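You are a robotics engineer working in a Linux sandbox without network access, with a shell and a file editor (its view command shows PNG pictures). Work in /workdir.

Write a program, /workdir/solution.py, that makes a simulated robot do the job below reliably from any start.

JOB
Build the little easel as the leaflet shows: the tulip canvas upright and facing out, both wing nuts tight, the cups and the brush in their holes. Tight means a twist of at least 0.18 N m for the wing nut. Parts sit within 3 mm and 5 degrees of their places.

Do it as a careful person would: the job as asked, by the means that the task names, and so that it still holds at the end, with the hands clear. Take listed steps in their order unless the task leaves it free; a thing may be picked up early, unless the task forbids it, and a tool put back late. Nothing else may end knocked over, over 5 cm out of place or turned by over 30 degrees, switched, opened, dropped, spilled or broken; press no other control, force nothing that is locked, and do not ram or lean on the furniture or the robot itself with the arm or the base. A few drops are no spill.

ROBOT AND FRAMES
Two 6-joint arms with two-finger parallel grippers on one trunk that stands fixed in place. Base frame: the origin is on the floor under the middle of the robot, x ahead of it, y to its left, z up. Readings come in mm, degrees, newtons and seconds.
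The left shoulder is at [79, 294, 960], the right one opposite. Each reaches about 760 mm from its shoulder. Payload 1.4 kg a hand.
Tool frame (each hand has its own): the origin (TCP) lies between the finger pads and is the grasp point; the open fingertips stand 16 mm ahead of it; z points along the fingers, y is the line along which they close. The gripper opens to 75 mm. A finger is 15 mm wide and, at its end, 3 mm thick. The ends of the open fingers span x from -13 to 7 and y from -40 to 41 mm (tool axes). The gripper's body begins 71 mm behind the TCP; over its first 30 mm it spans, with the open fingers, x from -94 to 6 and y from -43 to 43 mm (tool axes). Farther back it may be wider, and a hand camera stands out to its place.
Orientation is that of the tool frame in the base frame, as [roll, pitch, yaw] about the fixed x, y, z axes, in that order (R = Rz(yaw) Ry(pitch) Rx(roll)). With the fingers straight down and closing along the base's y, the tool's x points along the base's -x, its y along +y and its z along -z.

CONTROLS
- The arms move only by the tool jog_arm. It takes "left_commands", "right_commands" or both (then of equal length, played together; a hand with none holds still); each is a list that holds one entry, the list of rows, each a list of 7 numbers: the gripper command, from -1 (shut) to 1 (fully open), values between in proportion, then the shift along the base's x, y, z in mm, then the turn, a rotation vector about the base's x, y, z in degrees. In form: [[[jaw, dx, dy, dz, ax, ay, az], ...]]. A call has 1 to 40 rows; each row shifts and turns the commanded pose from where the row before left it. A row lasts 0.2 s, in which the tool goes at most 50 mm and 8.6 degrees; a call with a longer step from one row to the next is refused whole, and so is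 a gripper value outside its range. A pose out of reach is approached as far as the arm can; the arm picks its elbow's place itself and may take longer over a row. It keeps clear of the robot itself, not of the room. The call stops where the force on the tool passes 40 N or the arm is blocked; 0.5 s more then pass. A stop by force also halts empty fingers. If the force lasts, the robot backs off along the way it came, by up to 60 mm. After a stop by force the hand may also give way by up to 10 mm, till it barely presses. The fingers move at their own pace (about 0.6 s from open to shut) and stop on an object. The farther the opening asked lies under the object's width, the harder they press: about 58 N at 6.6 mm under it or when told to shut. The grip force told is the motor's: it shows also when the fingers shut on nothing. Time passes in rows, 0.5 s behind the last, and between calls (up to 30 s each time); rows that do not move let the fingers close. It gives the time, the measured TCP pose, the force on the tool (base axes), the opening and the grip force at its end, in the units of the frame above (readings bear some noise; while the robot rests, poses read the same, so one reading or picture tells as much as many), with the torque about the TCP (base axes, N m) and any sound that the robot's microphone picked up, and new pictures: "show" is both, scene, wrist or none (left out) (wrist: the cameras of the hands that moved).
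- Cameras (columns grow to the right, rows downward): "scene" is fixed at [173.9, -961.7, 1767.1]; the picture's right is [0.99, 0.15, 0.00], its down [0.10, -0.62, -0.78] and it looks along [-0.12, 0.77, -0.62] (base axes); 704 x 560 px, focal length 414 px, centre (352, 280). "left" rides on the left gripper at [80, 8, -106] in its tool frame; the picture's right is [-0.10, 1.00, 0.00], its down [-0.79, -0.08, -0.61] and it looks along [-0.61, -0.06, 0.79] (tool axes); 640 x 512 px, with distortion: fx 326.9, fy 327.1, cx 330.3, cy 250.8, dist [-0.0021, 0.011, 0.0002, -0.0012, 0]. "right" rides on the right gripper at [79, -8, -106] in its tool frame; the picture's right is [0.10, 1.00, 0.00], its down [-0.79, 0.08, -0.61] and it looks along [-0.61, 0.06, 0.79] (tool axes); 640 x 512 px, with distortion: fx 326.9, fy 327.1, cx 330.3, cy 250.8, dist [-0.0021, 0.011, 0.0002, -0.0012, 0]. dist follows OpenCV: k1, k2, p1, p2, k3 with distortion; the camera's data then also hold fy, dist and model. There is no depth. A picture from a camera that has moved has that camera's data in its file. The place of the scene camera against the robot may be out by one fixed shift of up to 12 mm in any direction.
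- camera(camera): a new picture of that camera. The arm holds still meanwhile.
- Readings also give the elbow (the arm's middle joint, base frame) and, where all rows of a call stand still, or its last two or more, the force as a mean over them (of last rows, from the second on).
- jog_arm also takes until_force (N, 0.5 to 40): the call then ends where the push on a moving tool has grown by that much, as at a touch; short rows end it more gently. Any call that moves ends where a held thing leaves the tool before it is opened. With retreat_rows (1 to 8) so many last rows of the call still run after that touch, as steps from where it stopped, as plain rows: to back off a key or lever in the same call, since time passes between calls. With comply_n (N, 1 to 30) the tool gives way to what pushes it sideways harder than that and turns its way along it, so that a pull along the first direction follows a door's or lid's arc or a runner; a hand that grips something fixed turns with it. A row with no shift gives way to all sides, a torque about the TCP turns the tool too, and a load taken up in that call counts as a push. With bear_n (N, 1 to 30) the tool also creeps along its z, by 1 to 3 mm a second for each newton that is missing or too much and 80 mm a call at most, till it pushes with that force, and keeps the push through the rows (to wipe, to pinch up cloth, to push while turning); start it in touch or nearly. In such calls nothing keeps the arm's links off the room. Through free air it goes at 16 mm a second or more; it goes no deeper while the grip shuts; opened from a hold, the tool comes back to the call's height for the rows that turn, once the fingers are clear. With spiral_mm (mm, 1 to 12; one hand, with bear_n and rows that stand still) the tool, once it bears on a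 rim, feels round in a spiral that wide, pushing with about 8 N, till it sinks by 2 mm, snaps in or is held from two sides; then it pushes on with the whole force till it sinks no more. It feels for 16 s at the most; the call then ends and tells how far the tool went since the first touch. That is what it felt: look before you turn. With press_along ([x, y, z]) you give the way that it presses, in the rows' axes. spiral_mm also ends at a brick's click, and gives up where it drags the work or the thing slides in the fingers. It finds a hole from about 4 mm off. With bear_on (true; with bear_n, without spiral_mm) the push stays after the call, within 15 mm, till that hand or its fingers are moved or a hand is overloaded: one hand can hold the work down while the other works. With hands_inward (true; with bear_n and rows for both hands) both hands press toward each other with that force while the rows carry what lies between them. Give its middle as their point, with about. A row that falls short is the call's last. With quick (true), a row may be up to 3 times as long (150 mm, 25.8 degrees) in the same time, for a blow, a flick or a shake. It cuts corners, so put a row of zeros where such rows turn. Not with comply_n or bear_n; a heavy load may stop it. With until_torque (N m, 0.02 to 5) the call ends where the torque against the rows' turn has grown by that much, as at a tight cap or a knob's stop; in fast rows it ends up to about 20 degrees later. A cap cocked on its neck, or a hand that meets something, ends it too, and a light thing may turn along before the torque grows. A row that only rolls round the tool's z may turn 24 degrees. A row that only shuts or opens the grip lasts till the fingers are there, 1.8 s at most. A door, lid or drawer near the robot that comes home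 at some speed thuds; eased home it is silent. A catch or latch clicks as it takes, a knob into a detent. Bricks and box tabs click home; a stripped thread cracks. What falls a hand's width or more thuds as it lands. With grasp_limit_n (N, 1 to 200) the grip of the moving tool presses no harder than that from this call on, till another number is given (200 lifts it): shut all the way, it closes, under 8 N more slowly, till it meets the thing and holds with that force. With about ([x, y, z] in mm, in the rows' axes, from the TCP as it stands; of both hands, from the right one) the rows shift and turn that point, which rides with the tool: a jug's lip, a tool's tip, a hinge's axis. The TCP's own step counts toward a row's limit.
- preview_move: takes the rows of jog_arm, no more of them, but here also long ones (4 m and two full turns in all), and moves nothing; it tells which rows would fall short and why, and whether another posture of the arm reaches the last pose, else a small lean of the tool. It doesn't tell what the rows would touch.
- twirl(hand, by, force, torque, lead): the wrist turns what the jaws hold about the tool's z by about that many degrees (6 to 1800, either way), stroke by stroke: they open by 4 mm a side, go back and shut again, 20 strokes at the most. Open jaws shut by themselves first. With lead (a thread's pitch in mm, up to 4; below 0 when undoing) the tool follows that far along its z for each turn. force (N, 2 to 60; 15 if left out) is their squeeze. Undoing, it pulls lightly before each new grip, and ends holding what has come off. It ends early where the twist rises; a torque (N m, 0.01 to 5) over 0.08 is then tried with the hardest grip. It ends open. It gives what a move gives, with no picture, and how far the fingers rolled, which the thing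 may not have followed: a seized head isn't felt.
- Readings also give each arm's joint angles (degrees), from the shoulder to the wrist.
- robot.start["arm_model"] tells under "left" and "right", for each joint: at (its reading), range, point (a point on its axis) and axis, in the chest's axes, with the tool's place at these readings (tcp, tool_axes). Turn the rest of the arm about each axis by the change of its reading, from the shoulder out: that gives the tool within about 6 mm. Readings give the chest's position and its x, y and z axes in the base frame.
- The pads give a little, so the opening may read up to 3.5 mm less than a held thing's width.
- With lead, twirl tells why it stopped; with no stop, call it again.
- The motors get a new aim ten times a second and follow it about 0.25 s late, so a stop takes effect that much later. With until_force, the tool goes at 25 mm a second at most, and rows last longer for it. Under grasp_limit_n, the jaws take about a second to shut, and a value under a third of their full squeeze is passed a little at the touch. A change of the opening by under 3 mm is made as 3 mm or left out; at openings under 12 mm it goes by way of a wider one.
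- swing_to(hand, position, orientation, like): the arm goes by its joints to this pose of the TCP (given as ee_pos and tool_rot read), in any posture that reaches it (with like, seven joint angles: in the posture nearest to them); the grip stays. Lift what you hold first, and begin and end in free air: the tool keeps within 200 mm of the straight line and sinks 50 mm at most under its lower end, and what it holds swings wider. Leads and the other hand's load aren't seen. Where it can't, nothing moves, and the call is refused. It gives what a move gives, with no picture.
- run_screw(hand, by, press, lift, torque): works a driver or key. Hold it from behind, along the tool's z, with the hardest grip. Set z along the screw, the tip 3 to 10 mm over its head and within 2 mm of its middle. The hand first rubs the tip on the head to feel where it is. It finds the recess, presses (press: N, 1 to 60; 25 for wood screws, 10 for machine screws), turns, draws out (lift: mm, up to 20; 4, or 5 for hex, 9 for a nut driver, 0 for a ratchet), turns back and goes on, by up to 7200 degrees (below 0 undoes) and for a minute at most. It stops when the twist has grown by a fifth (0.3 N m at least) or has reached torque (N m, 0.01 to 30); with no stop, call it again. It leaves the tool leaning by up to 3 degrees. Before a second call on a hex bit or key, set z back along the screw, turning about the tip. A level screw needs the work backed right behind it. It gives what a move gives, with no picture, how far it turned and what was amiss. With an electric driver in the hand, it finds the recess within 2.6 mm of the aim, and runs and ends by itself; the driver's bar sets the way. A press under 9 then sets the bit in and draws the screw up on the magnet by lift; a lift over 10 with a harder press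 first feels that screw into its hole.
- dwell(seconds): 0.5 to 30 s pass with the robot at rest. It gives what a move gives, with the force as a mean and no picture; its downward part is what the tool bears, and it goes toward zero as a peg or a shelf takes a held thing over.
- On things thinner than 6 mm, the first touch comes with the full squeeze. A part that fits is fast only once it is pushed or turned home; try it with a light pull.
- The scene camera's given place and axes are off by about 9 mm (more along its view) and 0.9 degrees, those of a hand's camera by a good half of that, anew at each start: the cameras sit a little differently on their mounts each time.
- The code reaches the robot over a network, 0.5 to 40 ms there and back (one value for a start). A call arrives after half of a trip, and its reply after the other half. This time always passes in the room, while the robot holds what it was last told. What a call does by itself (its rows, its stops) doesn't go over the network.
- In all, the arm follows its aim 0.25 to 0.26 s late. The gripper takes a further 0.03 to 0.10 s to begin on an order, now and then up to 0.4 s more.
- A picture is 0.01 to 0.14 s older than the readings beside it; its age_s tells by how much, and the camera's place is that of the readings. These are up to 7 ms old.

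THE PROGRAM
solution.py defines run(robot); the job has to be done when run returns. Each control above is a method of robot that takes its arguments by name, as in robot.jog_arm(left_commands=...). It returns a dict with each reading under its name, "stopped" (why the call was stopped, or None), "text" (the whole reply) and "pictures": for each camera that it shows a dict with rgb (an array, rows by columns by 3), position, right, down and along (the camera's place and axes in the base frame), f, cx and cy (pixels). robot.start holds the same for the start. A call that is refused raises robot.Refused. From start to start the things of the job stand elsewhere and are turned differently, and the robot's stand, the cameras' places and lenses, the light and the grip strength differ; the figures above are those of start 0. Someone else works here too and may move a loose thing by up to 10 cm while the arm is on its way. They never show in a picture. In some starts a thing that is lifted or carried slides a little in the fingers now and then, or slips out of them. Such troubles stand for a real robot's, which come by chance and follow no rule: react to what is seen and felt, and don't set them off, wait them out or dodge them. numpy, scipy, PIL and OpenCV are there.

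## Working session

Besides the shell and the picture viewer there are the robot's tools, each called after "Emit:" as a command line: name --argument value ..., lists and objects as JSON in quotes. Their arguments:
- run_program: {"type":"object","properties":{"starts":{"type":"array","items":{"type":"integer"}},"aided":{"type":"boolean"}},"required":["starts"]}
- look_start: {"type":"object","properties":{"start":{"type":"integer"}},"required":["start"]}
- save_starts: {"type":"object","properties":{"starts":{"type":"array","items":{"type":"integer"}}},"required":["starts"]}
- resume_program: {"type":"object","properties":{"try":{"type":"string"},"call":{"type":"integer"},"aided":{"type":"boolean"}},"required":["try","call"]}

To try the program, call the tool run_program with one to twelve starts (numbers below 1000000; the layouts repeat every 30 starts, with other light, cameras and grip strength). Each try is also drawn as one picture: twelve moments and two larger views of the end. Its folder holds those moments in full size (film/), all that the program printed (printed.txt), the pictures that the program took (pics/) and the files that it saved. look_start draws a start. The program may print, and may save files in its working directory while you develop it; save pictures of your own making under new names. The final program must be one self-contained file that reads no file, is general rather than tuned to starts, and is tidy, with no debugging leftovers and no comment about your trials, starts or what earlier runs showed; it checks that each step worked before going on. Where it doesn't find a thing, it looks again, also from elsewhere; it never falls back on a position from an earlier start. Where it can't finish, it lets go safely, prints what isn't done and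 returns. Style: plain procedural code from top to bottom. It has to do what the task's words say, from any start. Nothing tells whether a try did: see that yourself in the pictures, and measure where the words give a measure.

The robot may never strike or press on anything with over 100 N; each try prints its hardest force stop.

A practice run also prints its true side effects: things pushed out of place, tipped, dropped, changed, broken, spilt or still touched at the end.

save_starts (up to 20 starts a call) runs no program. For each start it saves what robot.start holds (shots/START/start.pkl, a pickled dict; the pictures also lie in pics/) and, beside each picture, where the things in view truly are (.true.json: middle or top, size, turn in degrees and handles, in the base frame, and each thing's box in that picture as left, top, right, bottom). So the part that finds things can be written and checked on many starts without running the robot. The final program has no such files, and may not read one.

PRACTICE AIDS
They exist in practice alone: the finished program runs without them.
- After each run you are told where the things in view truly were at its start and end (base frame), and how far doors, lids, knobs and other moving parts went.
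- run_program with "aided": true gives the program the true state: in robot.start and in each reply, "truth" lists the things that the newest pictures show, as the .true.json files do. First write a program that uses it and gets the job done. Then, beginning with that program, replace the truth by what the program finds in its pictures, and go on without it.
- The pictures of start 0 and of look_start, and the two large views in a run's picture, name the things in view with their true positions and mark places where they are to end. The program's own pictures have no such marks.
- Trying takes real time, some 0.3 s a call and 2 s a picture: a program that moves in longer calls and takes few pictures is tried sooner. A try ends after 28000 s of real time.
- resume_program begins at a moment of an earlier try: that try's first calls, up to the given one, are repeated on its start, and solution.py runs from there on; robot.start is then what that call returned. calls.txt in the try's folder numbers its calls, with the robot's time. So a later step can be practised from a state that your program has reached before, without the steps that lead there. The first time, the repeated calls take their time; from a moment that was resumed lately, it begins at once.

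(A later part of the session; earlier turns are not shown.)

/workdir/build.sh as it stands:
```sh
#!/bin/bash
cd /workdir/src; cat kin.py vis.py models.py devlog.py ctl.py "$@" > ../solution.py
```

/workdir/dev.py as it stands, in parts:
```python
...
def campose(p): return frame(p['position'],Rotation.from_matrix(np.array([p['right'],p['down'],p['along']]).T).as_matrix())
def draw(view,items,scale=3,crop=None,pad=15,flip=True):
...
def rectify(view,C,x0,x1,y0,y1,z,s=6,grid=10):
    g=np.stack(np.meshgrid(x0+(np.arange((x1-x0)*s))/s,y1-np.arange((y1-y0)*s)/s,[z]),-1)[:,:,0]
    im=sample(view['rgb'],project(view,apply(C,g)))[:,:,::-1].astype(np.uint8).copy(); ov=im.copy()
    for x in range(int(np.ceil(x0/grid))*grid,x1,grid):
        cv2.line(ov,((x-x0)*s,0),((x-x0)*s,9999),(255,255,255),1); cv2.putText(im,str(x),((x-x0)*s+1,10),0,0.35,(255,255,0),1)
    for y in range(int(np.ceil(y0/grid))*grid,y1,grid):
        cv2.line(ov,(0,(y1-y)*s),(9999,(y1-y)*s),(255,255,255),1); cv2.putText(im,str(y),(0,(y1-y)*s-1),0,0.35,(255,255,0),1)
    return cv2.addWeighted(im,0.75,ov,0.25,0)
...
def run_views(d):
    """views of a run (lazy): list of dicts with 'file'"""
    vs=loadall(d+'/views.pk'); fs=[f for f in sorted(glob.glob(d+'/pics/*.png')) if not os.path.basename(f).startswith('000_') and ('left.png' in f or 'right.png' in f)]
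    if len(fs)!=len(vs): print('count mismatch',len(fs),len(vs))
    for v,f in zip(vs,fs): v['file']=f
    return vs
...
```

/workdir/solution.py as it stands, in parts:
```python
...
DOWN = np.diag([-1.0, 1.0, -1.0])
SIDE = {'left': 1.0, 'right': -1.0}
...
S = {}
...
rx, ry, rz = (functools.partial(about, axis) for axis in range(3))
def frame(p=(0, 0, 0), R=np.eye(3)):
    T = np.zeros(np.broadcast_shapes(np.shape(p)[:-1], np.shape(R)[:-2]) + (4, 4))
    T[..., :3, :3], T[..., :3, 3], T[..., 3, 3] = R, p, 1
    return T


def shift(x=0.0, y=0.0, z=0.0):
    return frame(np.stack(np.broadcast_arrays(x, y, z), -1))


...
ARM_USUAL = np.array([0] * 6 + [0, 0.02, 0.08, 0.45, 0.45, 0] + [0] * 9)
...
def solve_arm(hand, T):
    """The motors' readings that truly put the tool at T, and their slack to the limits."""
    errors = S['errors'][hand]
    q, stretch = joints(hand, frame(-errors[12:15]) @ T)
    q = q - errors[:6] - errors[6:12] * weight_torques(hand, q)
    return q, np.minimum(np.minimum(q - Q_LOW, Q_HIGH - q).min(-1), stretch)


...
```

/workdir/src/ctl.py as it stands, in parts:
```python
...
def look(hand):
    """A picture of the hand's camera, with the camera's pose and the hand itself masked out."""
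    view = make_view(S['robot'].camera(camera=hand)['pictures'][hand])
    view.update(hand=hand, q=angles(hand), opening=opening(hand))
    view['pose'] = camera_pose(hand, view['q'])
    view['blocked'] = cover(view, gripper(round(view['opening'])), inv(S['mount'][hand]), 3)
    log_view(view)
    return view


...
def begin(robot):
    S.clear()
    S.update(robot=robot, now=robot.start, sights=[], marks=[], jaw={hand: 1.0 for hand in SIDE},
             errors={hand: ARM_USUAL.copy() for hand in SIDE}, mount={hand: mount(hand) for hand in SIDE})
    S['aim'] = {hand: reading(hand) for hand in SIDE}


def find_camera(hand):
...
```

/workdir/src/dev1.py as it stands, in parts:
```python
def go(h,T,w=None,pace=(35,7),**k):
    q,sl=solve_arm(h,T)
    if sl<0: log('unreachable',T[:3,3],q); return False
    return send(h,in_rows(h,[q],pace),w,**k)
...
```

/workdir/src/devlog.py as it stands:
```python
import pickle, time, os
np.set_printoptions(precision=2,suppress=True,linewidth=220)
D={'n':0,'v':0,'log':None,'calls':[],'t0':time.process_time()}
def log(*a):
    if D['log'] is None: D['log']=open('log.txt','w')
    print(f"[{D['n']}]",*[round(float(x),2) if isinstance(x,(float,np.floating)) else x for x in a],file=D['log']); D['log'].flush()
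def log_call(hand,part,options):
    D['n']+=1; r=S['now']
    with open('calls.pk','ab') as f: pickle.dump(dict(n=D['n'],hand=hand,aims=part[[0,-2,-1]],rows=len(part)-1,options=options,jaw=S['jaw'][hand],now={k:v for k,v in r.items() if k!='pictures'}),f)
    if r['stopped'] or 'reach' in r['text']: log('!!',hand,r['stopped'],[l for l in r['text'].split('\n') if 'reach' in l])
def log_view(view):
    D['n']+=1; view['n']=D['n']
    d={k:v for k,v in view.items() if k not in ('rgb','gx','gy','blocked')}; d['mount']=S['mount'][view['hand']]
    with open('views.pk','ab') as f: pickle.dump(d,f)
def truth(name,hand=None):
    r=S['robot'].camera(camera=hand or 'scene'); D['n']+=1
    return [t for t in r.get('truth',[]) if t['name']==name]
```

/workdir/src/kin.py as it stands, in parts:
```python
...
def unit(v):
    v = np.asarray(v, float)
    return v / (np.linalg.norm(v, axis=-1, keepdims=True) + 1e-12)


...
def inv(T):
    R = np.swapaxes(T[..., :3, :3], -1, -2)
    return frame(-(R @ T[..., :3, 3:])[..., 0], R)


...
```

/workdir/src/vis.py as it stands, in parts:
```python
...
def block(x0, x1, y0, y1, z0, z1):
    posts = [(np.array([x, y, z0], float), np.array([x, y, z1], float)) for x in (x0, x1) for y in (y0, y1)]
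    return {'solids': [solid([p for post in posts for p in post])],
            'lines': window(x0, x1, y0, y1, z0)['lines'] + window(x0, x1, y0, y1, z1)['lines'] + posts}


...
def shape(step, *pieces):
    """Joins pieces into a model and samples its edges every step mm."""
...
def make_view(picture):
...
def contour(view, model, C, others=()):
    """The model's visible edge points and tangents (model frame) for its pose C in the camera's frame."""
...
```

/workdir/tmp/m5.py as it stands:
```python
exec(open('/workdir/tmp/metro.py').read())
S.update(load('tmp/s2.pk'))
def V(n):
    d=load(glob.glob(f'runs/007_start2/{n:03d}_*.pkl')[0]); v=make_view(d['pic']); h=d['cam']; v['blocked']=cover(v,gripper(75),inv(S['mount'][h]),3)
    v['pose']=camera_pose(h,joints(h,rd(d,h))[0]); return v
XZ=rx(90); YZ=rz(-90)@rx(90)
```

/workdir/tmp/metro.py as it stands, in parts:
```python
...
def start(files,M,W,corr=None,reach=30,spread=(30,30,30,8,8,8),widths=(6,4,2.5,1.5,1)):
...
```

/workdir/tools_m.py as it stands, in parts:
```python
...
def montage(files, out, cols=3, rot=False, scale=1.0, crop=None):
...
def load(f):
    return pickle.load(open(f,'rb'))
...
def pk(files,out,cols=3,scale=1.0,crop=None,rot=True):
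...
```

View /workdir/tmp/a.png

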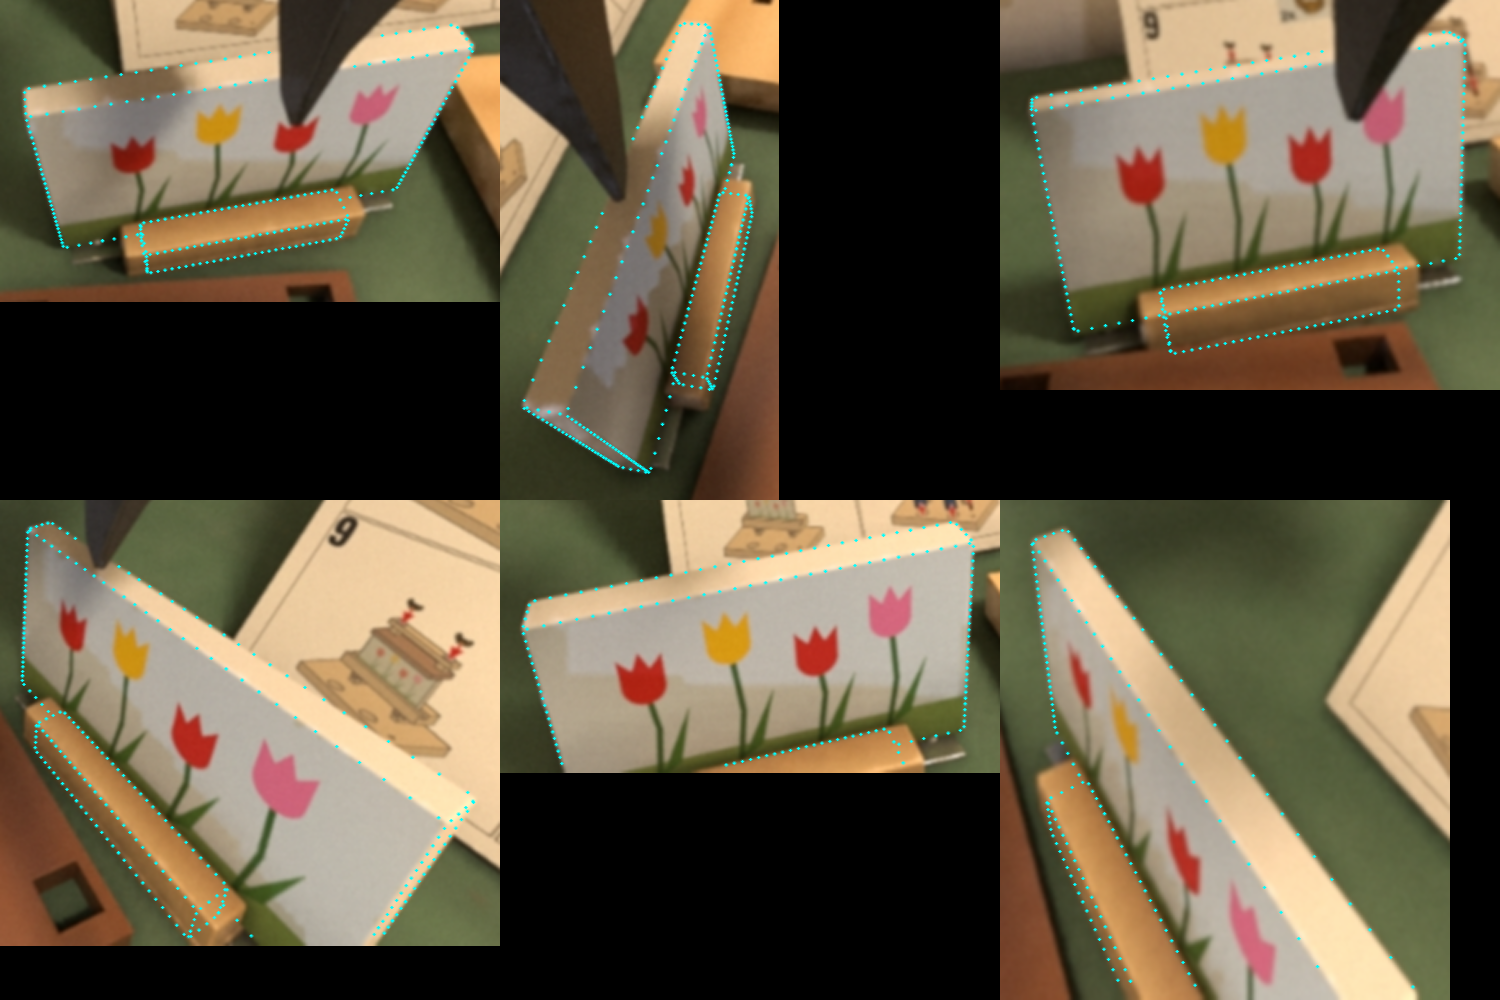

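```bash
cd /workdir && cat > tmp/t.py <<'EOF'
exec(open('/workdir/dev.py').read())
ims=[]
for k,z in ((0,893),(17,893),(0,740),(17,740)):
    st=load(f'shots/{k}/start.pkl'); p=st['pictures']['scene']; v=make_view(p)
    ims.append(rectify(v,inv(campose(p)),-250,300,-550,550,z,1,50)[::1] if z>800 else rectify(v,inv(campose(p)),50,1000,-1000,900,z,1,100)[::2,::2])
montage(ims,'tmp/a.png',4,scale=.8)
import json
for k in range(30):
    for f in glob.glob(f'shots/{k}/pics/*.true.json'):
        t=json.load(open(f))['things']; l=[x for x in t if x['name']=='leaflet']; c=[x for x in t if 'canvas' == x['name'][-6:]]
        if l: 
            c=[x for x in json.load(open(f'shots/{k}/pics/000_scene.true.json'))['things'] if x['name']=='tulip canvas']
            print(k,np.array(l[0]['centre'])-np.r_[c[0]['centre'][:2],0],l[0]['size'],l[0]['yaw'],l[0]['tilt'],end=' | '); break
EOF
python3 tmp/t.py
```

```text
2 [ 182. -178.  873.] [420.0, 193.0, 265.0] -91.0 0 | 10 [ 224. -216.  873.] [420.0, 193.0, 265.0] -86.0 0 | 23 [ 189. -228.  873.] [420.0, 193.0, 265.0] -92.0 0 | 28 [ 197. -149.  873.] [420.0, 193.0, 265.0] -89.0 0 | 
```

View /workdir/tmp/a.png

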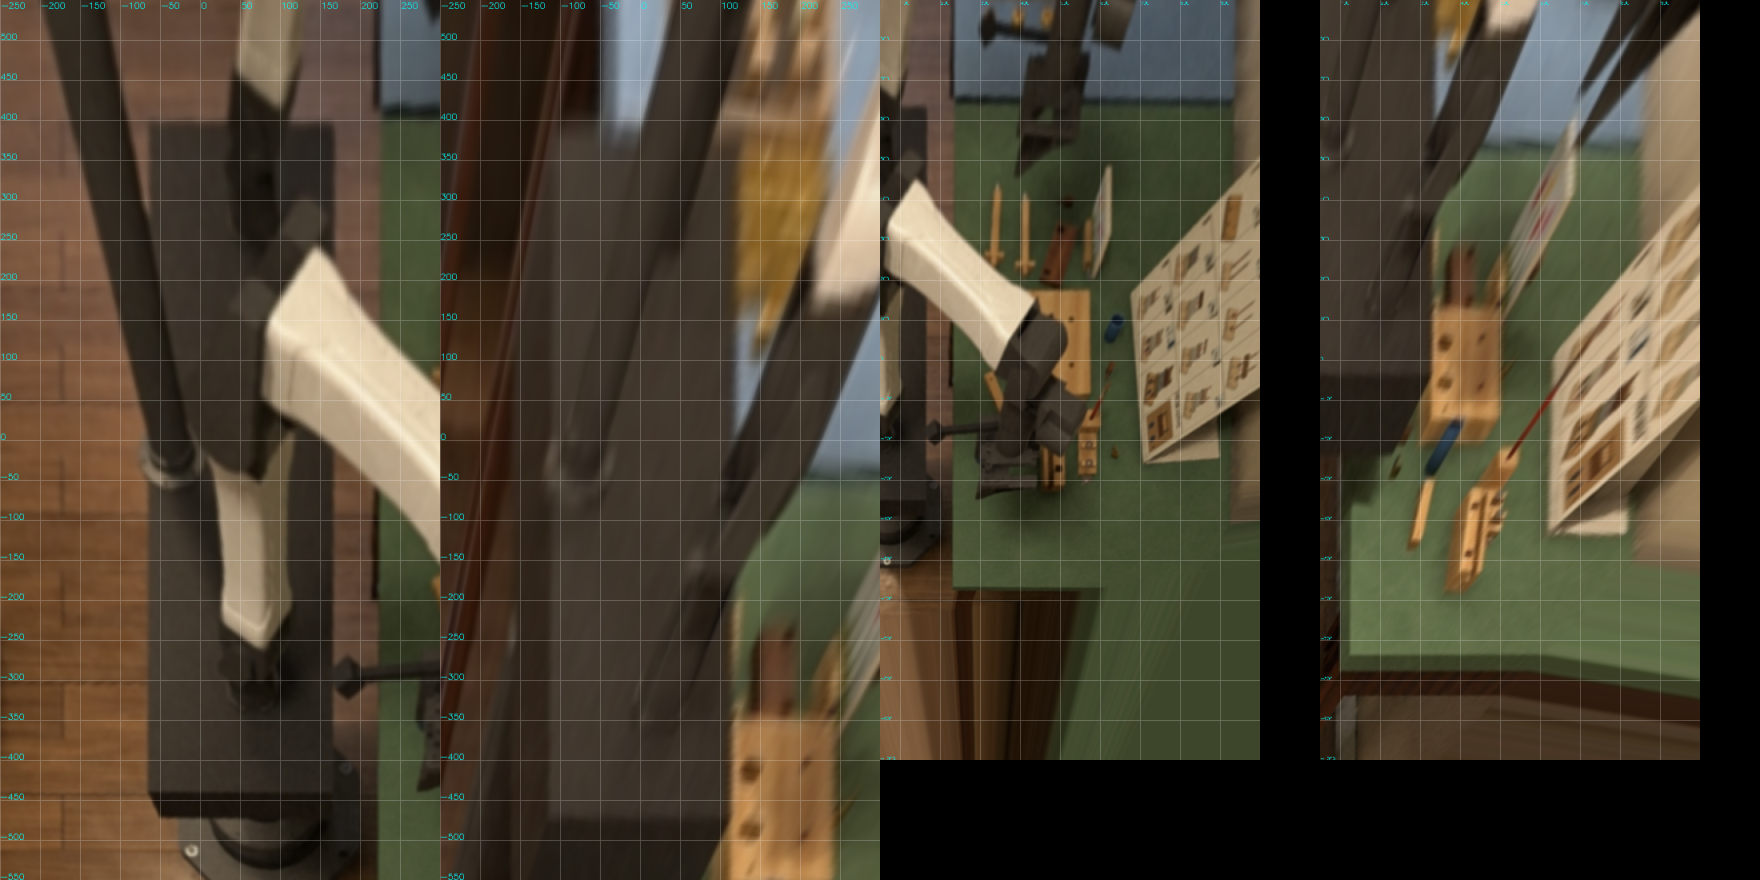

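```bash
cd /workdir && cat > tmp/t.py <<'EOF'
exec(open('/workdir/dev.py').read())
A=np.array(load('shots/0/start.pkl')['pictures']['scene']['position']);B=np.array(load('shots/17/start.pkl')['pictures']['scene']['position']); print(A,B)
for a,b in (((165,-440),(115,-472)),((-65,-440),(-112,-472)),((165,395),(118,385))):
    a=np.r_[a,893];b=np.r_[b,893]; t=np.linalg.lstsq(np.c_[a-A,B-b],B-A,rcond=None)[0]; print(A+t[0]*(a-A),B+t[1]*(b-B))
pk(['runs/008_start2/%s.pkl'%n for n in ('002_scene','014_grip','016_grip')],'tmp/a.png',3,0.8,rot=False)
EOF
python3 tmp/t.py
```

```text
[ 173.9 -961.7 1767.1] [ -528.8 -1772.8  1349.5]
[ 164.7  -422.68  863.97] [ 145.43 -410.52  871.42]
[ -73.84 -420.69  860.64] [ -92.42 -410.9   871.56]
[164.66 446.2  860.01] [139.71 457.42 877.68]
```

View /workdir/tmp/a.png

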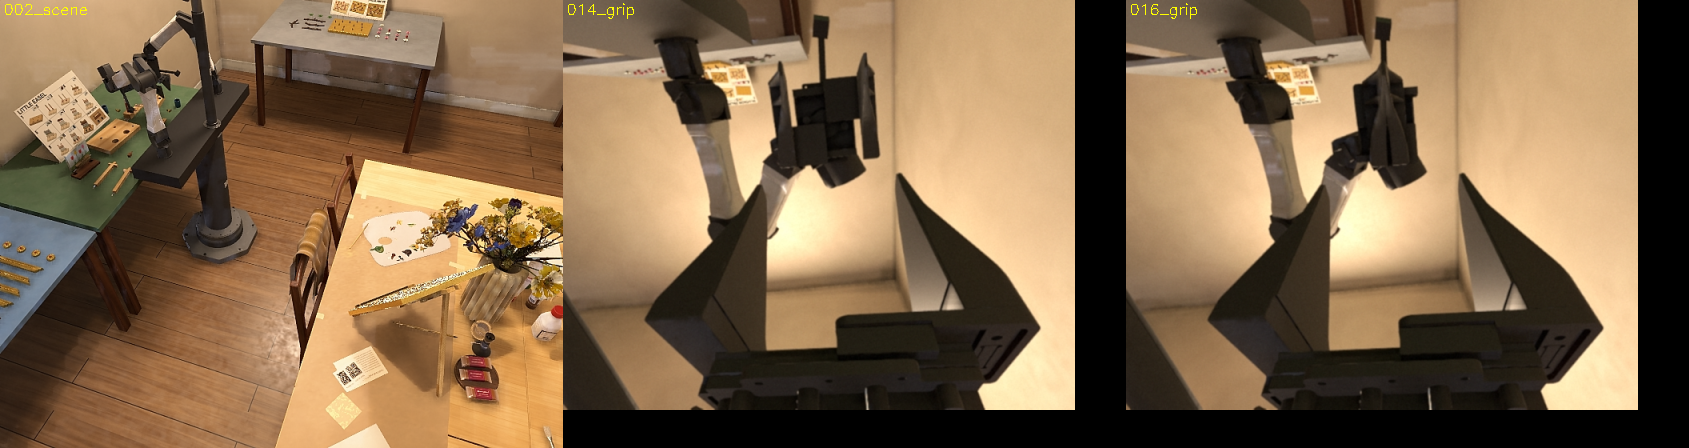

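```bash
cd /workdir && cat > tmp/t.py <<'EOF'
exec(open('/workdir/tmp/m5.py').read())
M=shape(8,block(-80,160,-425,425,830,880)); M['points']=np.vstack([np.linspace(a,b,100) for a,b in M['lines']]); M['tangents']=np.vstack([np.tile(unit(b-a),(100,1)) for a,b in M['lines']]); M['ids']=np.zeros(1200)
ims=[]
for n in range(39):
    v=V(n); c=len(contour(v,M,inv(v['pose']))[0])
    if c>15: print(n,c,v['pose'][:3,3]); ims.append(draw(v,[(M,inv(v['pose']))],.7,(0,0,640,512)))
montage(ims[:8],'tmp/a.png',4)
EOF
python3 tmp/t.py
```

```text
29 28 [ 292.96 -319.14  955.17]
```

View /workdir/tmp/a.png

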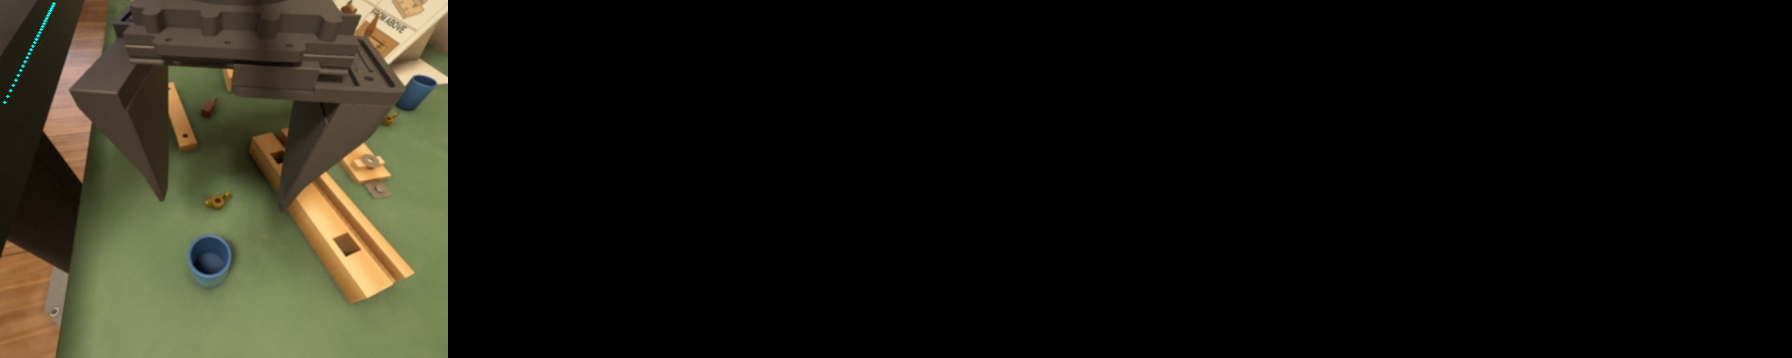

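```bash
cd /workdir && python3 - <<'EOF'
s=open('src/ctl.py').read()
s=s.replace('''    view = make_view(S['robot'].camera(camera=hand)['pictures'][hand])
''','''    reply = S['robot'].camera(camera=hand)
    view = make_view(reply['pictures'][hand])
''').replace("log_view(view)\n    return view","log_view(view, reply)\n    return view")
open('src/ctl.py','w').write(s)
s=open('src/devlog.py').read()
s=s.replace("def log_view(view):","def log_view(view,reply):").replace("d['mount']=S['mount'][view['hand']]","d['mount']=S['mount'][view['hand']]; d['truth']=D['truth']=reply.get('truth')")
open('src/devlog.py','w').write(s)
EOF
cat > src/t4.py <<'EOF'
def aimed(hand, x, y, z, yaw, pitch):
    s = SIDE[hand]
    return shift(x, s * y, z) @ rz(s * yaw) @ ry(-pitch) @ frame(R=DOWN)
SURVEY = [(300, 400, 990, 80, 0), (340, 470, 1000, 55, 22), (400, 370, 1020, 5, 25), (300, 330, 1000, 0, 0), (300, 200, 990, -90, 0), (330, 110, 1000, -80, 22), (400, 110, 1020, -15, 25), (310, 100, 990, -20, 0)]
PARK = (250, 480, 1000, 30, 10)
def run(robot):
    begin(robot)
    go('right',aimed('right',*PARK))
    for h in SIDE:
        go(h,aimed(h,*PARK)); find_camera(h)
        for p in SURVEY:
            go(h,aimed(h,*p)); look(h)
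        if robot.start['pictures']['scene']['position'][0]>0:
            for p in ((300,100,930,-130,30),(300,400,930,130,10)):
                go(h,aimed(h,*p)); look(h)
        go(h,aimed(h,*PARK))
EOF
./build.sh dev1.py t4.py; cat > tmp/t.py <<'EOF'
exec(open('/workdir/solution.py').read())
S['errors']={h:ARM_USUAL for h in SIDE}
for p in SURVEY+[PARK,(300,100,930,-130,30),(300,400,930,130,10)]: print(p,*solve_arm('left',aimed('left',*p)))
EOF
python3 tmp/t.py
```

```text
(300, 400, 990, 80, 0) [-30.06   2.94  98.85  77.76  89.99  49.94] 10.235244072685461
(340, 470, 1000, 55, 22) [-29.65   2.26  97.26  59.71  99.26  23.71] 28.291245302592365
(400, 370, 1020, 5, 25) [-12.27   3.32  92.41  58.67  86.92  -6.59] 29.32850342111054
(300, 330, 1000, 0, 0) [-6.03  2.92 96.59 80.04 90.   -6.03] 7.956636924144718
(300, 200, 990, -90, 0) [ 30.96   1.58 100.26  77.7   90.01 -59.04] 10.295726584520537
(330, 110, 1000, -80, 22) [ 32.38   5.17  93.72  65.22  73.87 -45.46] 22.7823525393856
(400, 110, 1020, -15, 25) [30.38 13.15 80.97 60.88 96.46 14.  ] 27.11819757728206
(310, 100, 990, -20, 0) [36.43 19.99 78.16 81.36 90.   16.43] 6.642898866278074
(250, 480, 1000, 30, 10) [-42.75  -1.86 100.49  71.04  87.8  -12.57] 16.955869535162293
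(300, 100, 930, -130, 30) [ 31.6   11.79 102.6   70.01  60.24 -99.67] 17.993600280974675
(300, 400, 930, 130, 10) [-25.71  -1.88 116.29  67.66  99.72 104.5 ] 13.4967043564871
```

Emit:
run_program --starts '[35,38,47,48,50,52,54,56,57,58]' --aided true

```text
start 35: the program ran to its end; ended at 52 s after 49 calls; force stops 0; side effects: none; picture: runs/012_start35/film.png
truly, at the start (base frame, mm): easel base middle [423.0, 169.0, 753.0], turned -91.0 degrees; canvas ledge middle [390.0, -211.0, 753.0], turned 95.0 degrees; tulip canvas middle [475.0, 410.0, 790.0], turned -90.0 degrees; canvas clamp middle [384.0, 415.0, 746.0], turned -88.0 degrees; easel crossbar middle [249.0, -235.0, 746.0], turned -14.0 degrees; red paintbrush middle [465.0, -30.0, 809.0], turned -90.0 degrees; easel upright middle [294.0, 431.0, 748.0], turned 92.0 degrees; ledge peg middle [277.0, 245.0, 747.0], turned -64.0 degrees; washer middle [458.0, -87.0, 757.0], turned -87.0 degrees; dipper cup middle [201.0, 190.0, 761.0], turned -31.0 degrees; easel upright middle [177.0, 420.0, 748.0], turned 91.0 degrees; ledge peg middle [231.0, 44.0, 747.0], turned 92.0 degrees; washer middle [465.0, -130.0, 757.0], turned -90.0 degrees; dipper cup middle [539.0, -142.0, 761.0], turned -98.0 degrees; wing nut middle [536.0, -18.0, 748.0], turned 127.0 degrees; wing nut middle [278.0, -153.0, 748.0], turned 22.0 degrees
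truly, at the end (base frame, mm): easel base middle [423.0, 169.0, 753.0], turned -91.0 degrees; canvas ledge middle [390.0, -211.0, 753.0], turned 95.0 degrees; tulip canvas middle [475.0, 410.0, 790.0], turned -90.0 degrees; canvas clamp middle [384.0, 415.0, 746.0], turned -88.0 degrees; easel crossbar middle [249.0, -235.0, 746.0], turned -14.0 degrees; red paintbrush middle [465.0, -30.0, 809.0], turned -90.0 degrees; easel upright middle [294.0, 431.0, 748.0], turned 92.0 degrees; ledge peg middle [277.0, 245.0, 747.0], turned -64.0 degrees; easel upright middle [177.0, 420.0, 748.0], turned 91.0 degrees; ledge peg middle [231.0, 44.0, 747.0], turned 92.0 degrees; dipper cup middle [539.0, -142.0, 761.0], turned -98.0 degrees; wing nut middle [536.0, -18.0, 748.0], turned 127.0 degrees; wing nut middle [278.0, -153.0, 748.0], turned 22.0 degrees

start 38: the program ran to its end; ended at 55 s after 49 calls; force stops 0; side effects: none; picture: runs/012_start38/film.png
truly, at the start (base frame, mm): easel base middle [519.0, -6.0, 753.0], turned 11.0 degrees; canvas ledge middle [440.0, -260.0, 753.0], turned -17.0 degrees; tulip canvas middle [575.0, 260.0, 790.0], turned -90.0 degrees; canvas clamp middle [497.0, 245.0, 746.0], turned -84.0 degrees; easel crossbar middle [708.0, -353.0, 746.0], turned 79.0 degrees; red paintbrush middle [565.0, -180.0, 809.0], turned -90.0 degrees; easel upright middle [415.0, 229.0, 748.0], turned 86.0 degrees; ledge peg middle [343.0, -25.0, 747.0], turned 84.0 degrees; washer middle [565.0, -235.0, 757.0], turned -90.0 degrees; dipper cup middle [309.0, -113.0, 761.0], turned 134.0 degrees; easel upright middle [307.0, 161.0, 748.0], turned 72.0 degrees; ledge peg middle [300.0, -222.0, 747.0], turned -98.0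 degrees; washer middle [565.0, -280.0, 757.0], turned -90.0 degrees; dipper cup middle [454.0, -420.0, 761.0], turned -73.0 degrees; wing nut middle [364.0, -142.0, 748.0], turned 9.0 degrees; wing nut middle [422.0, -141.0, 748.0], turned -122.0 degrees
truly, at the end (base frame, mm): easel base middle [519.0, -6.0, 753.0], turned 11.0 degrees; canvas ledge middle [440.0, -260.0, 753.0], turned -17.0 degrees; tulip canvas middle [575.0, 260.0, 790.0], turned -90.0 degrees; canvas clamp middle [497.0, 245.0, 746.0], turned -84.0 degrees; easel crossbar middle [708.0, -353.0, 746.0], turned 79.0 degrees; red paintbrush middle [565.0, -180.0, 809.0], turned -90.0 degrees; easel upright middle [415.0, 229.0, 748.0], turned 86.0 degrees; ledge peg middle [343.0, -25.0, 747.0], turned 84.0 degrees; washer middle [565.0, -235.0, 757.0], turned -90.0 degrees; dipper cup middle [309.0, -113.0, 761.0], turned 134.0 degrees; easel upright middle [307.0, 161.0, 748.0], turned 72.0 degrees; ledge peg middle [300.0, -222.0, 747.0], turned -98.0 degrees; washer middle [565.0, -280.0, 757.0], turned -90.0 degrees; dipper cup middle [454.0, -420.0, 761.0], turned -73.0 degrees; wing nut middle [364.0, -142.0, 748.0], turned 9.0 degrees; wing nut middle [422.0, -141.0, 748.0], turned -122.0 degrees

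start 47: the program ran to its end; ended at 56 s after 49 calls; force stops 0; side effects: none; picture: runs/012_start47/film.png
truly, at the start (base frame, mm): easel base middle [368.0, -155.0, 753.0], turned -90.0 degrees; canvas ledge middle [397.0, -537.0, 753.0], turned 83.0 degrees; tulip canvas middle [475.0, 60.0, 790.0], turned -90.0 degrees; canvas clamp middle [379.0, 80.0, 746.0], turned -90.0 degrees; easel crossbar middle [291.0, -459.0, 746.0], turned 78.0 degrees; red paintbrush middle [465.0, -380.0, 809.0], turned -90.0 degrees; easel upright middle [300.0, 97.0, 748.0], turned 86.0 degrees; washer middle [465.0, -435.0, 757.0], turned -90.0 degrees; dipper cup middle [323.0, -337.0, 761.0], turned -106.0 degrees; easel upright middle [186.0, 52.0, 748.0], turned 92.0 degrees; ledge peg middle [240.0, -267.0, 747.0], turned 65.0 degrees; dipper cup middle [205.0, -138.0, 761.0], turned 172.0 degrees; wing nut middle [228.0, -353.0, 748.0], turned -76.0 degrees; wing nut middle [487.0, -124.0, 748.0], turned -170.0 degrees
truly, at the end (base frame, mm): easel base middle [368.0, -155.0, 753.0], turned -90.0 degrees; canvas ledge middle [397.0, -537.0, 753.0], turned 83.0 degrees; tulip canvas middle [475.0, 60.0, 790.0], turned -90.0 degrees; canvas clamp middle [379.0, 80.0, 746.0], turned -90.0 degrees; easel crossbar middle [291.0, -459.0, 746.0], turned 78.0 degrees; red paintbrush middle [465.0, -380.0, 809.0], turned -90.0 degrees; easel upright middle [300.0, 97.0, 748.0], turned 86.0 degrees; ledge peg middle [557.0, 107.0, 747.0], turned 165.0 degrees; washer middle [465.0, -435.0, 757.0], turned -90.0 degrees; dipper cup middle [323.0, -337.0, 761.0], turned -106.0 degrees; easel upright middle [186.0, 52.0, 748.0], turned 92.0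 degrees; ledge peg middle [240.0, -267.0, 747.0], turned 65.0 degrees; washer middle [465.0, -480.0, 757.0], turned -90.0 degrees; dipper cup middle [205.0, -138.0, 761.0], turned 172.0 degrees

start 48: the program ran to its end; ended at 80 s after 57 calls; force stops 0; side effects: none; picture: runs/012_start48/film.png
truly, at the start (base frame, mm): easel base middle [566.0, -47.0, 753.0], turned 88.0 degrees; canvas ledge middle [503.0, -327.0, 753.0], turned -62.0 degrees; tulip canvas middle [625.0, 210.0, 790.0], turned -90.0 degrees; canvas clamp middle [545.0, 193.0, 746.0], turned -85.0 degrees; easel crossbar middle [408.0, -32.0, 746.0], turned 120.0 degrees; red paintbrush middle [615.0, -230.0, 809.0], turned -90.0 degrees; easel upright middle [463.0, 242.0, 748.0], turned 93.0 degrees; ledge peg middle [317.0, 15.0, 747.0], turned -7.0 degrees; washer middle [615.0, -285.0, 757.0], turned -90.0 degrees; dipper cup middle [387.0, -177.0, 761.0], turned -58.0 degrees; easel upright middle [337.0, 228.0, 748.0], turned 98.0 degrees; ledge peg middle [464.0, 114.0, 747.0], turned -92.0 degrees; washer middle [615.0, -330.0, 757.0], turned -90.0 degrees; dipper cup middle [388.0, -404.0, 761.0], turned -11.0 degrees; wing nut middle [406.0, -259.0, 748.0], turned 119.0 degrees; wing nut middle [340.0, 95.0, 748.0], turned -150.0 degrees
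truly, at the end (base frame, mm): easel base middle [566.0, -47.0, 753.0], turned 88.0 degrees; canvas ledge middle [503.0, -327.0, 753.0], turned -62.0 degrees; tulip canvas middle [625.0, 210.0, 790.0], turned -90.0 degrees; canvas clamp middle [545.0, 193.0, 746.0], turned -85.0 degrees; easel crossbar middle [408.0, -32.0, 746.0], turned 120.0 degrees; red paintbrush middle [615.0, -230.0, 809.0], turned -90.0 degrees; easel upright middle [463.0, 242.0, 748.0], turned 93.0 degrees; ledge peg middle [317.0, 15.0, 747.0], turned -7.0 degrees; washer middle [615.0, -285.0, 757.0], turned -90.0 degrees; easel upright middle [337.0, 228.0, 748.0], turned 98.0 degrees; ledge peg middle [464.0, 114.0, 747.0], turned -92.0 degrees; washer middle [615.0, -330.0, 757.0], turned -90.0 degrees; dipper cup middle [388.0, -404.0, 761.0], turned -11.0 degrees; wing nut middle [406.0, -259.0, 748.0], turned 119.0 degrees

start 50: the program ran to its end; ended at 56 s after 49 calls; force stops 0; side effects: none; picture: runs/012_start50/film.png
truly, at the start (base frame, mm): easel base middle [514.0, -88.0, 753.0], turned -94.0 degrees; canvas ledge middle [675.0, -395.0, 753.0], turned 77.0 degrees; tulip canvas middle [575.0, 160.0, 790.0], turned -90.0 degrees; canvas clamp middle [496.0, 145.0, 746.0], turned -83.0 degrees; easel crossbar middle [402.0, -301.0, 746.0], turned -55.0 degrees; red paintbrush middle [565.0, -280.0, 809.0], turned -90.0 degrees; easel upright middle [408.0, 234.0, 748.0], turned 95.0 degrees; ledge peg middle [651.0, 133.0, 747.0], turned 157.0 degrees; washer middle [560.0, -333.0, 757.0], turned -90.0 degrees; dipper cup middle [318.0, -119.0, 761.0], turned 117.0 degrees; easel upright middle [311.0, 216.0, 748.0], turned 98.0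 degrees; ledge peg middle [382.0, -132.0, 747.0], turned -52.0 degrees; washer middle [565.0, -380.0, 757.0], turned -90.0 degrees; dipper cup middle [506.0, -478.0, 761.0], turned 34.0 degrees; wing nut middle [640.0, -92.0, 748.0], turned -83.0 degrees; wing nut middle [413.0, -450.0, 748.0], turned -165.0 degrees
truly, at the end (base frame, mm): easel base middle [514.0, -88.0, 753.0], turned -94.0 degrees; canvas ledge middle [675.0, -395.0, 753.0], turned 77.0 degrees; tulip canvas middle [575.0, 160.0, 790.0], turned -90.0 degrees; canvas clamp middle [496.0, 145.0, 746.0], turned -83.0 degrees; easel crossbar middle [402.0, -301.0, 746.0], turned -55.0 degrees; red paintbrush middle [565.0, -280.0, 809.0], turned -90.0 degrees; easel upright middle [408.0, 234.0, 748.0], turned 95.0 degrees; washer middle [560.0, -333.0, 757.0], turned -90.0 degrees; dipper cup middle [318.0, -119.0, 761.0], turned 117.0 degrees; easel upright middle [311.0, 216.0, 748.0], turned 98.0 degrees; ledge peg middle [382.0, -132.0, 747.0], turned -52.0 degrees; washer middle [565.0, -380.0, 757.0], turned -90.0 degrees; dipper cup middle [506.0, -478.0, 761.0], turned 34.0 degrees; wing nut middle [640.0, -92.0, 748.0], turned -83.0 degrees; wing nut middle [413.0, -450.0, 748.0], turned -165.0 degrees

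start 52: the program ran to its end; ended at 77 s after 57 calls; force stops 0; side effects: none; picture: runs/012_start52/film.png
truly, at the start (base frame, mm): easel base middle [605.0, -15.0, 753.0], turned 89.0 degrees; canvas ledge middle [577.0, -470.0, 753.0], turned 0.0 degrees; tulip canvas middle [625.0, 210.0, 790.0], turned -90.0 degrees; canvas clamp middle [549.0, 300.0, 746.0], turned 85.0 degrees; easel crossbar middle [380.0, -223.0, 746.0], turned 155.0 degrees; red paintbrush middle [615.0, -230.0, 809.0], turned -90.0 degrees; easel upright middle [449.0, 219.0, 748.0], turned 91.0 degrees; ledge peg middle [459.0, 49.0, 747.0], turned 22.0 degrees; washer middle [615.0, -284.0, 757.0], turned -94.0 degrees; dipper cup middle [473.0, -18.0, 761.0], turned 109.0 degrees; easel upright middle [350.0, 254.0, 748.0], turned 97.0 degrees; ledge peg middle [475.0, -136.0, 747.0], turned 1.0 degrees; washer middle [615.0, -330.0, 757.0], turned -90.0 degrees; dipper cup middle [371.0, -374.0, 761.0], turned 153.0 degrees; wing nut middle [516.0, -282.0, 748.0], turned 17.0 degrees; wing nut middle [346.0, -39.0, 748.0], turned -101.0 degrees
truly, at the end (base frame, mm): easel base middle [605.0, -15.0, 753.0], turned 89.0 degrees; canvas ledge middle [577.0, -470.0, 753.0], turned 0.0 degrees; tulip canvas middle [625.0, 210.0, 790.0], turned -90.0 degrees; canvas clamp middle [549.0, 300.0, 746.0], turned 85.0 degrees; easel crossbar middle [380.0, -223.0, 746.0], turned 155.0 degrees; red paintbrush middle [615.0, -230.0, 809.0], turned -90.0 degrees; easel upright middle [449.0, 219.0, 748.0], turned 91.0 degrees; ledge peg middle [459.0, 49.0, 747.0], turned 22.0 degrees; washer middle [615.0, -284.0, 757.0], turned -94.0 degrees; dipper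 cup middle [473.0, -18.0, 761.0], turned 109.0 degrees; easel upright middle [350.0, 254.0, 748.0], turned 97.0 degrees; ledge peg middle [475.0, -136.0, 747.0], turned 1.0 degrees; washer middle [615.0, -330.0, 757.0], turned -90.0 degrees; dipper cup middle [371.0, -374.0, 761.0], turned 153.0 degrees; wing nut middle [516.0, -282.0, 748.0], turned 17.0 degrees

start 54: the program ran to its end; ended at 55 s after 49 calls; force stops 0; side effects: none; picture: runs/012_start54/film.png
truly, at the start (base frame, mm): easel base middle [431.0, -74.0, 753.0], turned 179.0 degrees; canvas ledge middle [439.0, -522.0, 753.0], turned 75.0 degrees; tulip canvas middle [525.0, 110.0, 790.0], turned -90.0 degrees; canvas clamp middle [450.0, 120.0, 746.0], turned -95.0 degrees; easel crossbar middle [304.0, -448.0, 746.0], turned -72.0 degrees; red paintbrush middle [515.0, -330.0, 809.0], turned -90.0 degrees; easel upright middle [358.0, 162.0, 748.0], turned 82.0 degrees; washer middle [515.0, -385.0, 757.0], turned -90.0 degrees; dipper cup middle [466.0, -224.0, 761.0], turned -36.0 degrees; easel upright middle [249.0, 170.0, 748.0], turned 84.0 degrees; ledge peg middle [221.0, -76.0, 747.0], turned -162.0 degrees; washer middle [515.0, -430.0, 757.0], turned -90.0 degrees; dipper cup middle [261.0, -145.0, 761.0], turned -8.0 degrees; wing nut middle [334.0, -214.0, 748.0], turned -128.0 degrees; wing nut middle [268.0, -54.0, 748.0], turned 70.0 degrees; leaflet middle [752.0, -172.0, 873.0], turned -92.0 degrees
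truly, at the end (base frame, mm): easel base middle [431.0, -74.0, 753.0], turned 179.0 degrees; canvas ledge middle [439.0, -522.0, 753.0], turned 75.0 degrees; tulip canvas middle [525.0, 110.0, 790.0], turned -90.0 degrees; canvas clamp middle [450.0, 120.0, 746.0], turned -95.0 degrees; easel crossbar middle [304.0, -448.0, 746.0], turned -72.0 degrees; red paintbrush middle [515.0, -330.0, 809.0], turned -90.0 degrees; easel upright middle [358.0, 162.0, 748.0], turned 82.0 degrees; ledge peg middle [621.0, 71.0, 747.0], turned -87.0 degrees; washer middle [515.0, -385.0, 757.0], turned -90.0 degrees; dipper cup middle [466.0, -224.0, 761.0], turned -36.0 degrees; easel upright middle [249.0, 170.0, 748.0], turned 84.0 degrees; ledge peg middle [221.0, -76.0, 747.0], turned -162.0 degrees; washer middle [515.0, -430.0, 757.0], turned -90.0 degrees; dipper cup middle [261.0, -145.0, 761.0], turned -8.0 degrees; wing nut middle [334.0, -214.0, 748.0], turned -128.0 degrees; wing nut middle [268.0, -54.0, 748.0], turned 70.0 degrees

start 56: the program ran to its end; ended at 55 s after 49 calls; force stops 0; side effects: none; picture: runs/012_start56/film.png
truly, at the start (base frame, mm): easel base middle [551.0, -193.0, 753.0], turned -7.0 degrees; canvas ledge middle [511.0, -548.0, 753.0], turned 158.0 degrees; tulip canvas middle [625.0, 110.0, 790.0], turned -90.0 degrees; canvas clamp middle [556.0, 104.0, 746.0], turned -93.0 degrees; easel crossbar middle [475.0, -347.0, 746.0], turned -13.0 degrees; red paintbrush middle [615.0, -330.0, 809.0], turned -90.0 degrees; easel upright middle [467.0, 137.0, 748.0], turned 81.0 degrees; ledge peg middle [407.0, -42.0, 747.0], turned 33.0 degrees; washer middle [615.0, -385.0, 757.0], turned -90.0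 degrees; dipper cup middle [323.0, -128.0, 761.0], turned -16.0 degrees; easel upright middle [351.0, 165.0, 748.0], turned 101.0 degrees; ledge peg middle [353.0, -204.0, 747.0], turned 57.0 degrees; washer middle [615.0, -430.0, 757.0], turned -90.0 degrees; dipper cup middle [334.0, -478.0, 761.0], turned 153.0 degrees; wing nut middle [479.0, -66.0, 748.0], turned -157.0 degrees; wing nut middle [570.0, -417.0, 748.0], turned 107.0 degrees
truly, at the end (base frame, mm): easel base middle [551.0, -193.0, 753.0], turned -7.0 degrees; canvas ledge middle [511.0, -548.0, 753.0], turned 158.0 degrees; tulip canvas middle [625.0, 110.0, 790.0], turned -90.0 degrees; canvas clamp middle [556.0, 104.0, 746.0], turned -93.0 degrees; easel crossbar middle [475.0, -347.0, 746.0], turned -13.0 degrees; red paintbrush middle [615.0, -330.0, 809.0], turned -90.0 degrees; easel upright middle [467.0, 137.0, 748.0], turned 81.0 degrees; ledge peg middle [407.0, -42.0, 747.0], turned 33.0 degrees; dipper cup middle [323.0, -128.0, 761.0], turned -16.0 degrees; easel upright middle [351.0, 165.0, 748.0], turned 101.0 degrees; ledge peg middle [353.0, -204.0, 747.0], turned 57.0 degrees; dipper cup middle [334.0, -478.0, 761.0], turned 153.0 degrees; wing nut middle [479.0, -66.0, 748.0], turned -157.0 degrees

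start 57: the program ran to its end; ended at 53 s after 49 calls; force stops 0; side effects: none; picture: runs/012_start57/film.png
truly, at the start (base frame, mm): easel base middle [427.0, 226.0, 753.0], turned 5.0 degrees; canvas ledge middle [374.0, -136.0, 753.0], turned -87.0 degrees; tulip canvas middle [475.0, 410.0, 790.0], turned -90.0 degrees; canvas clamp middle [401.0, 410.0, 746.0], turned 83.0 degrees; easel crossbar middle [531.0, -32.0, 746.0], turned -93.0 degrees; red paintbrush middle [465.0, -30.0, 809.0], turned -90.0 degrees; easel upright middle [305.0, 438.0, 748.0], turned 90.0 degrees; washer middle [475.0, -84.0, 757.0], turned -87.0 degrees; dipper cup middle [480.0, -210.0, 761.0], turned -27.0 degrees; easel upright middle [203.0, 477.0, 748.0], turned 85.0 degrees; ledge peg middle [263.0, -52.0, 747.0], turned 103.0 degrees; washer middle [465.0, -130.0, 757.0], turned -90.0 degrees; dipper cup middle [254.0, 190.0, 761.0], turned 28.0 degrees; wing nut middle [342.0, 87.0, 748.0], turned -79.0 degrees; wing nut middle [286.0, -238.0, 748.0], turned 64.0 degrees; leaflet middle [672.0, 89.0, 873.0], turned -90.0 degrees
truly, at the end (base frame, mm): easel base middle [427.0, 226.0, 753.0], turned 5.0 degrees; canvas ledge middle [374.0, -136.0, 753.0], turned -87.0 degrees; tulip canvas middle [475.0, 410.0, 790.0], turned -90.0 degrees; canvas clamp middle [401.0, 410.0, 746.0], turned 83.0 degrees; easel crossbar middle [531.0, -32.0, 746.0], turned -93.0 degrees; red paintbrush middle [465.0, -30.0, 809.0], turned -90.0 degrees; easel upright middle [305.0, 438.0, 748.0], turned 90.0 degrees; washer middle [475.0, -84.0, 757.0], turned -87.0 degrees; dipper cup middle [480.0, -210.0, 761.0], turned -27.0 degrees; easel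 upright middle [203.0, 477.0, 748.0], turned 85.0 degrees; ledge peg middle [263.0, -52.0, 747.0], turned 103.0 degrees; dipper cup middle [254.0, 190.0, 761.0], turned 28.0 degrees; wing nut middle [342.0, 87.0, 748.0], turned -79.0 degrees; wing nut middle [286.0, -238.0, 748.0], turned 64.0 degrees

start 58: the program ran to its end; ended at 56 s after 49 calls; force stops 0; side effects: none; picture: runs/012_start58/film.png
truly, at the start (base frame, mm): easel base middle [408.0, 125.0, 753.0], turned -92.0 degrees; canvas ledge middle [374.0, -158.0, 753.0], turned -90.0 degrees; tulip canvas middle [475.0, 360.0, 790.0], turned -90.0 degrees; canvas clamp middle [383.0, 451.0, 746.0], turned -93.0 degrees; easel crossbar middle [223.0, -58.0, 746.0], turned -81.0 degrees; red paintbrush middle [465.0, -80.0, 809.0], turned -90.0 degrees; easel upright middle [300.0, 385.0, 748.0], turned 86.0 degrees; ledge peg middle [219.0, 211.0, 747.0], turned -126.0 degrees; washer middle [465.0, -135.0, 757.0], turned -90.0 degrees; dipper cup middle [304.0, -215.0, 761.0], turned -165.0 degrees; easel upright middle [187.0, 381.0, 748.0], turned 89.0 degrees; ledge peg middle [191.0, 57.0, 747.0], turned 6.0 degrees; washer middle [465.0, -180.0, 757.0], turned -90.0 degrees; dipper cup middle [214.0, -180.0, 761.0], turned -79.0 degrees; wing nut middle [532.0, 199.0, 748.0], turned -43.0 degrees; wing nut middle [284.0, 166.0, 748.0], turned -64.0 degrees
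truly, at the end (base frame, mm): easel base middle [408.0, 125.0, 753.0], turned -92.0 degrees; canvas ledge middle [374.0, -158.0, 753.0], turned -90.0 degrees; tulip canvas middle [475.0, 360.0, 790.0], turned -90.0 degrees; canvas clamp middle [383.0, 451.0, 746.0], turned -93.0 degrees; easel crossbar middle [223.0, -58.0, 746.0], turned -81.0 degrees; easel upright middle [300.0, 385.0, 748.0], turned 86.0 degrees; dipper cup middle [304.0, -215.0, 761.0], turned -165.0 degrees; easel upright middle [187.0, 381.0, 748.0], turned 89.0 degrees; ledge peg middle [191.0, 57.0, 747.0], turned 6.0 degrees; washer middle [465.0, -180.0, 757.0], turned -90.0 degrees; dipper cup middle [214.0, -180.0, 761.0], turned -79.0 degrees; wing nut middle [532.0, 199.0, 748.0], turned -43.0 degrees; wing nut middle [284.0, 166.0, 748.0], turned -64.0 degrees
```

```bash
cd /workdir
cat > tmp/t.py <<'EOF'
exec(open('/workdir/dev.py').read())
vs=run_views('runs/012_start50'); montage([v['file'] for v in vs[3:11]+vs[14:22]],'tmp/a.png',4,rot=True,scale=.62)
EOF
python3 tmp/t.py
```

```text
(no output)
```

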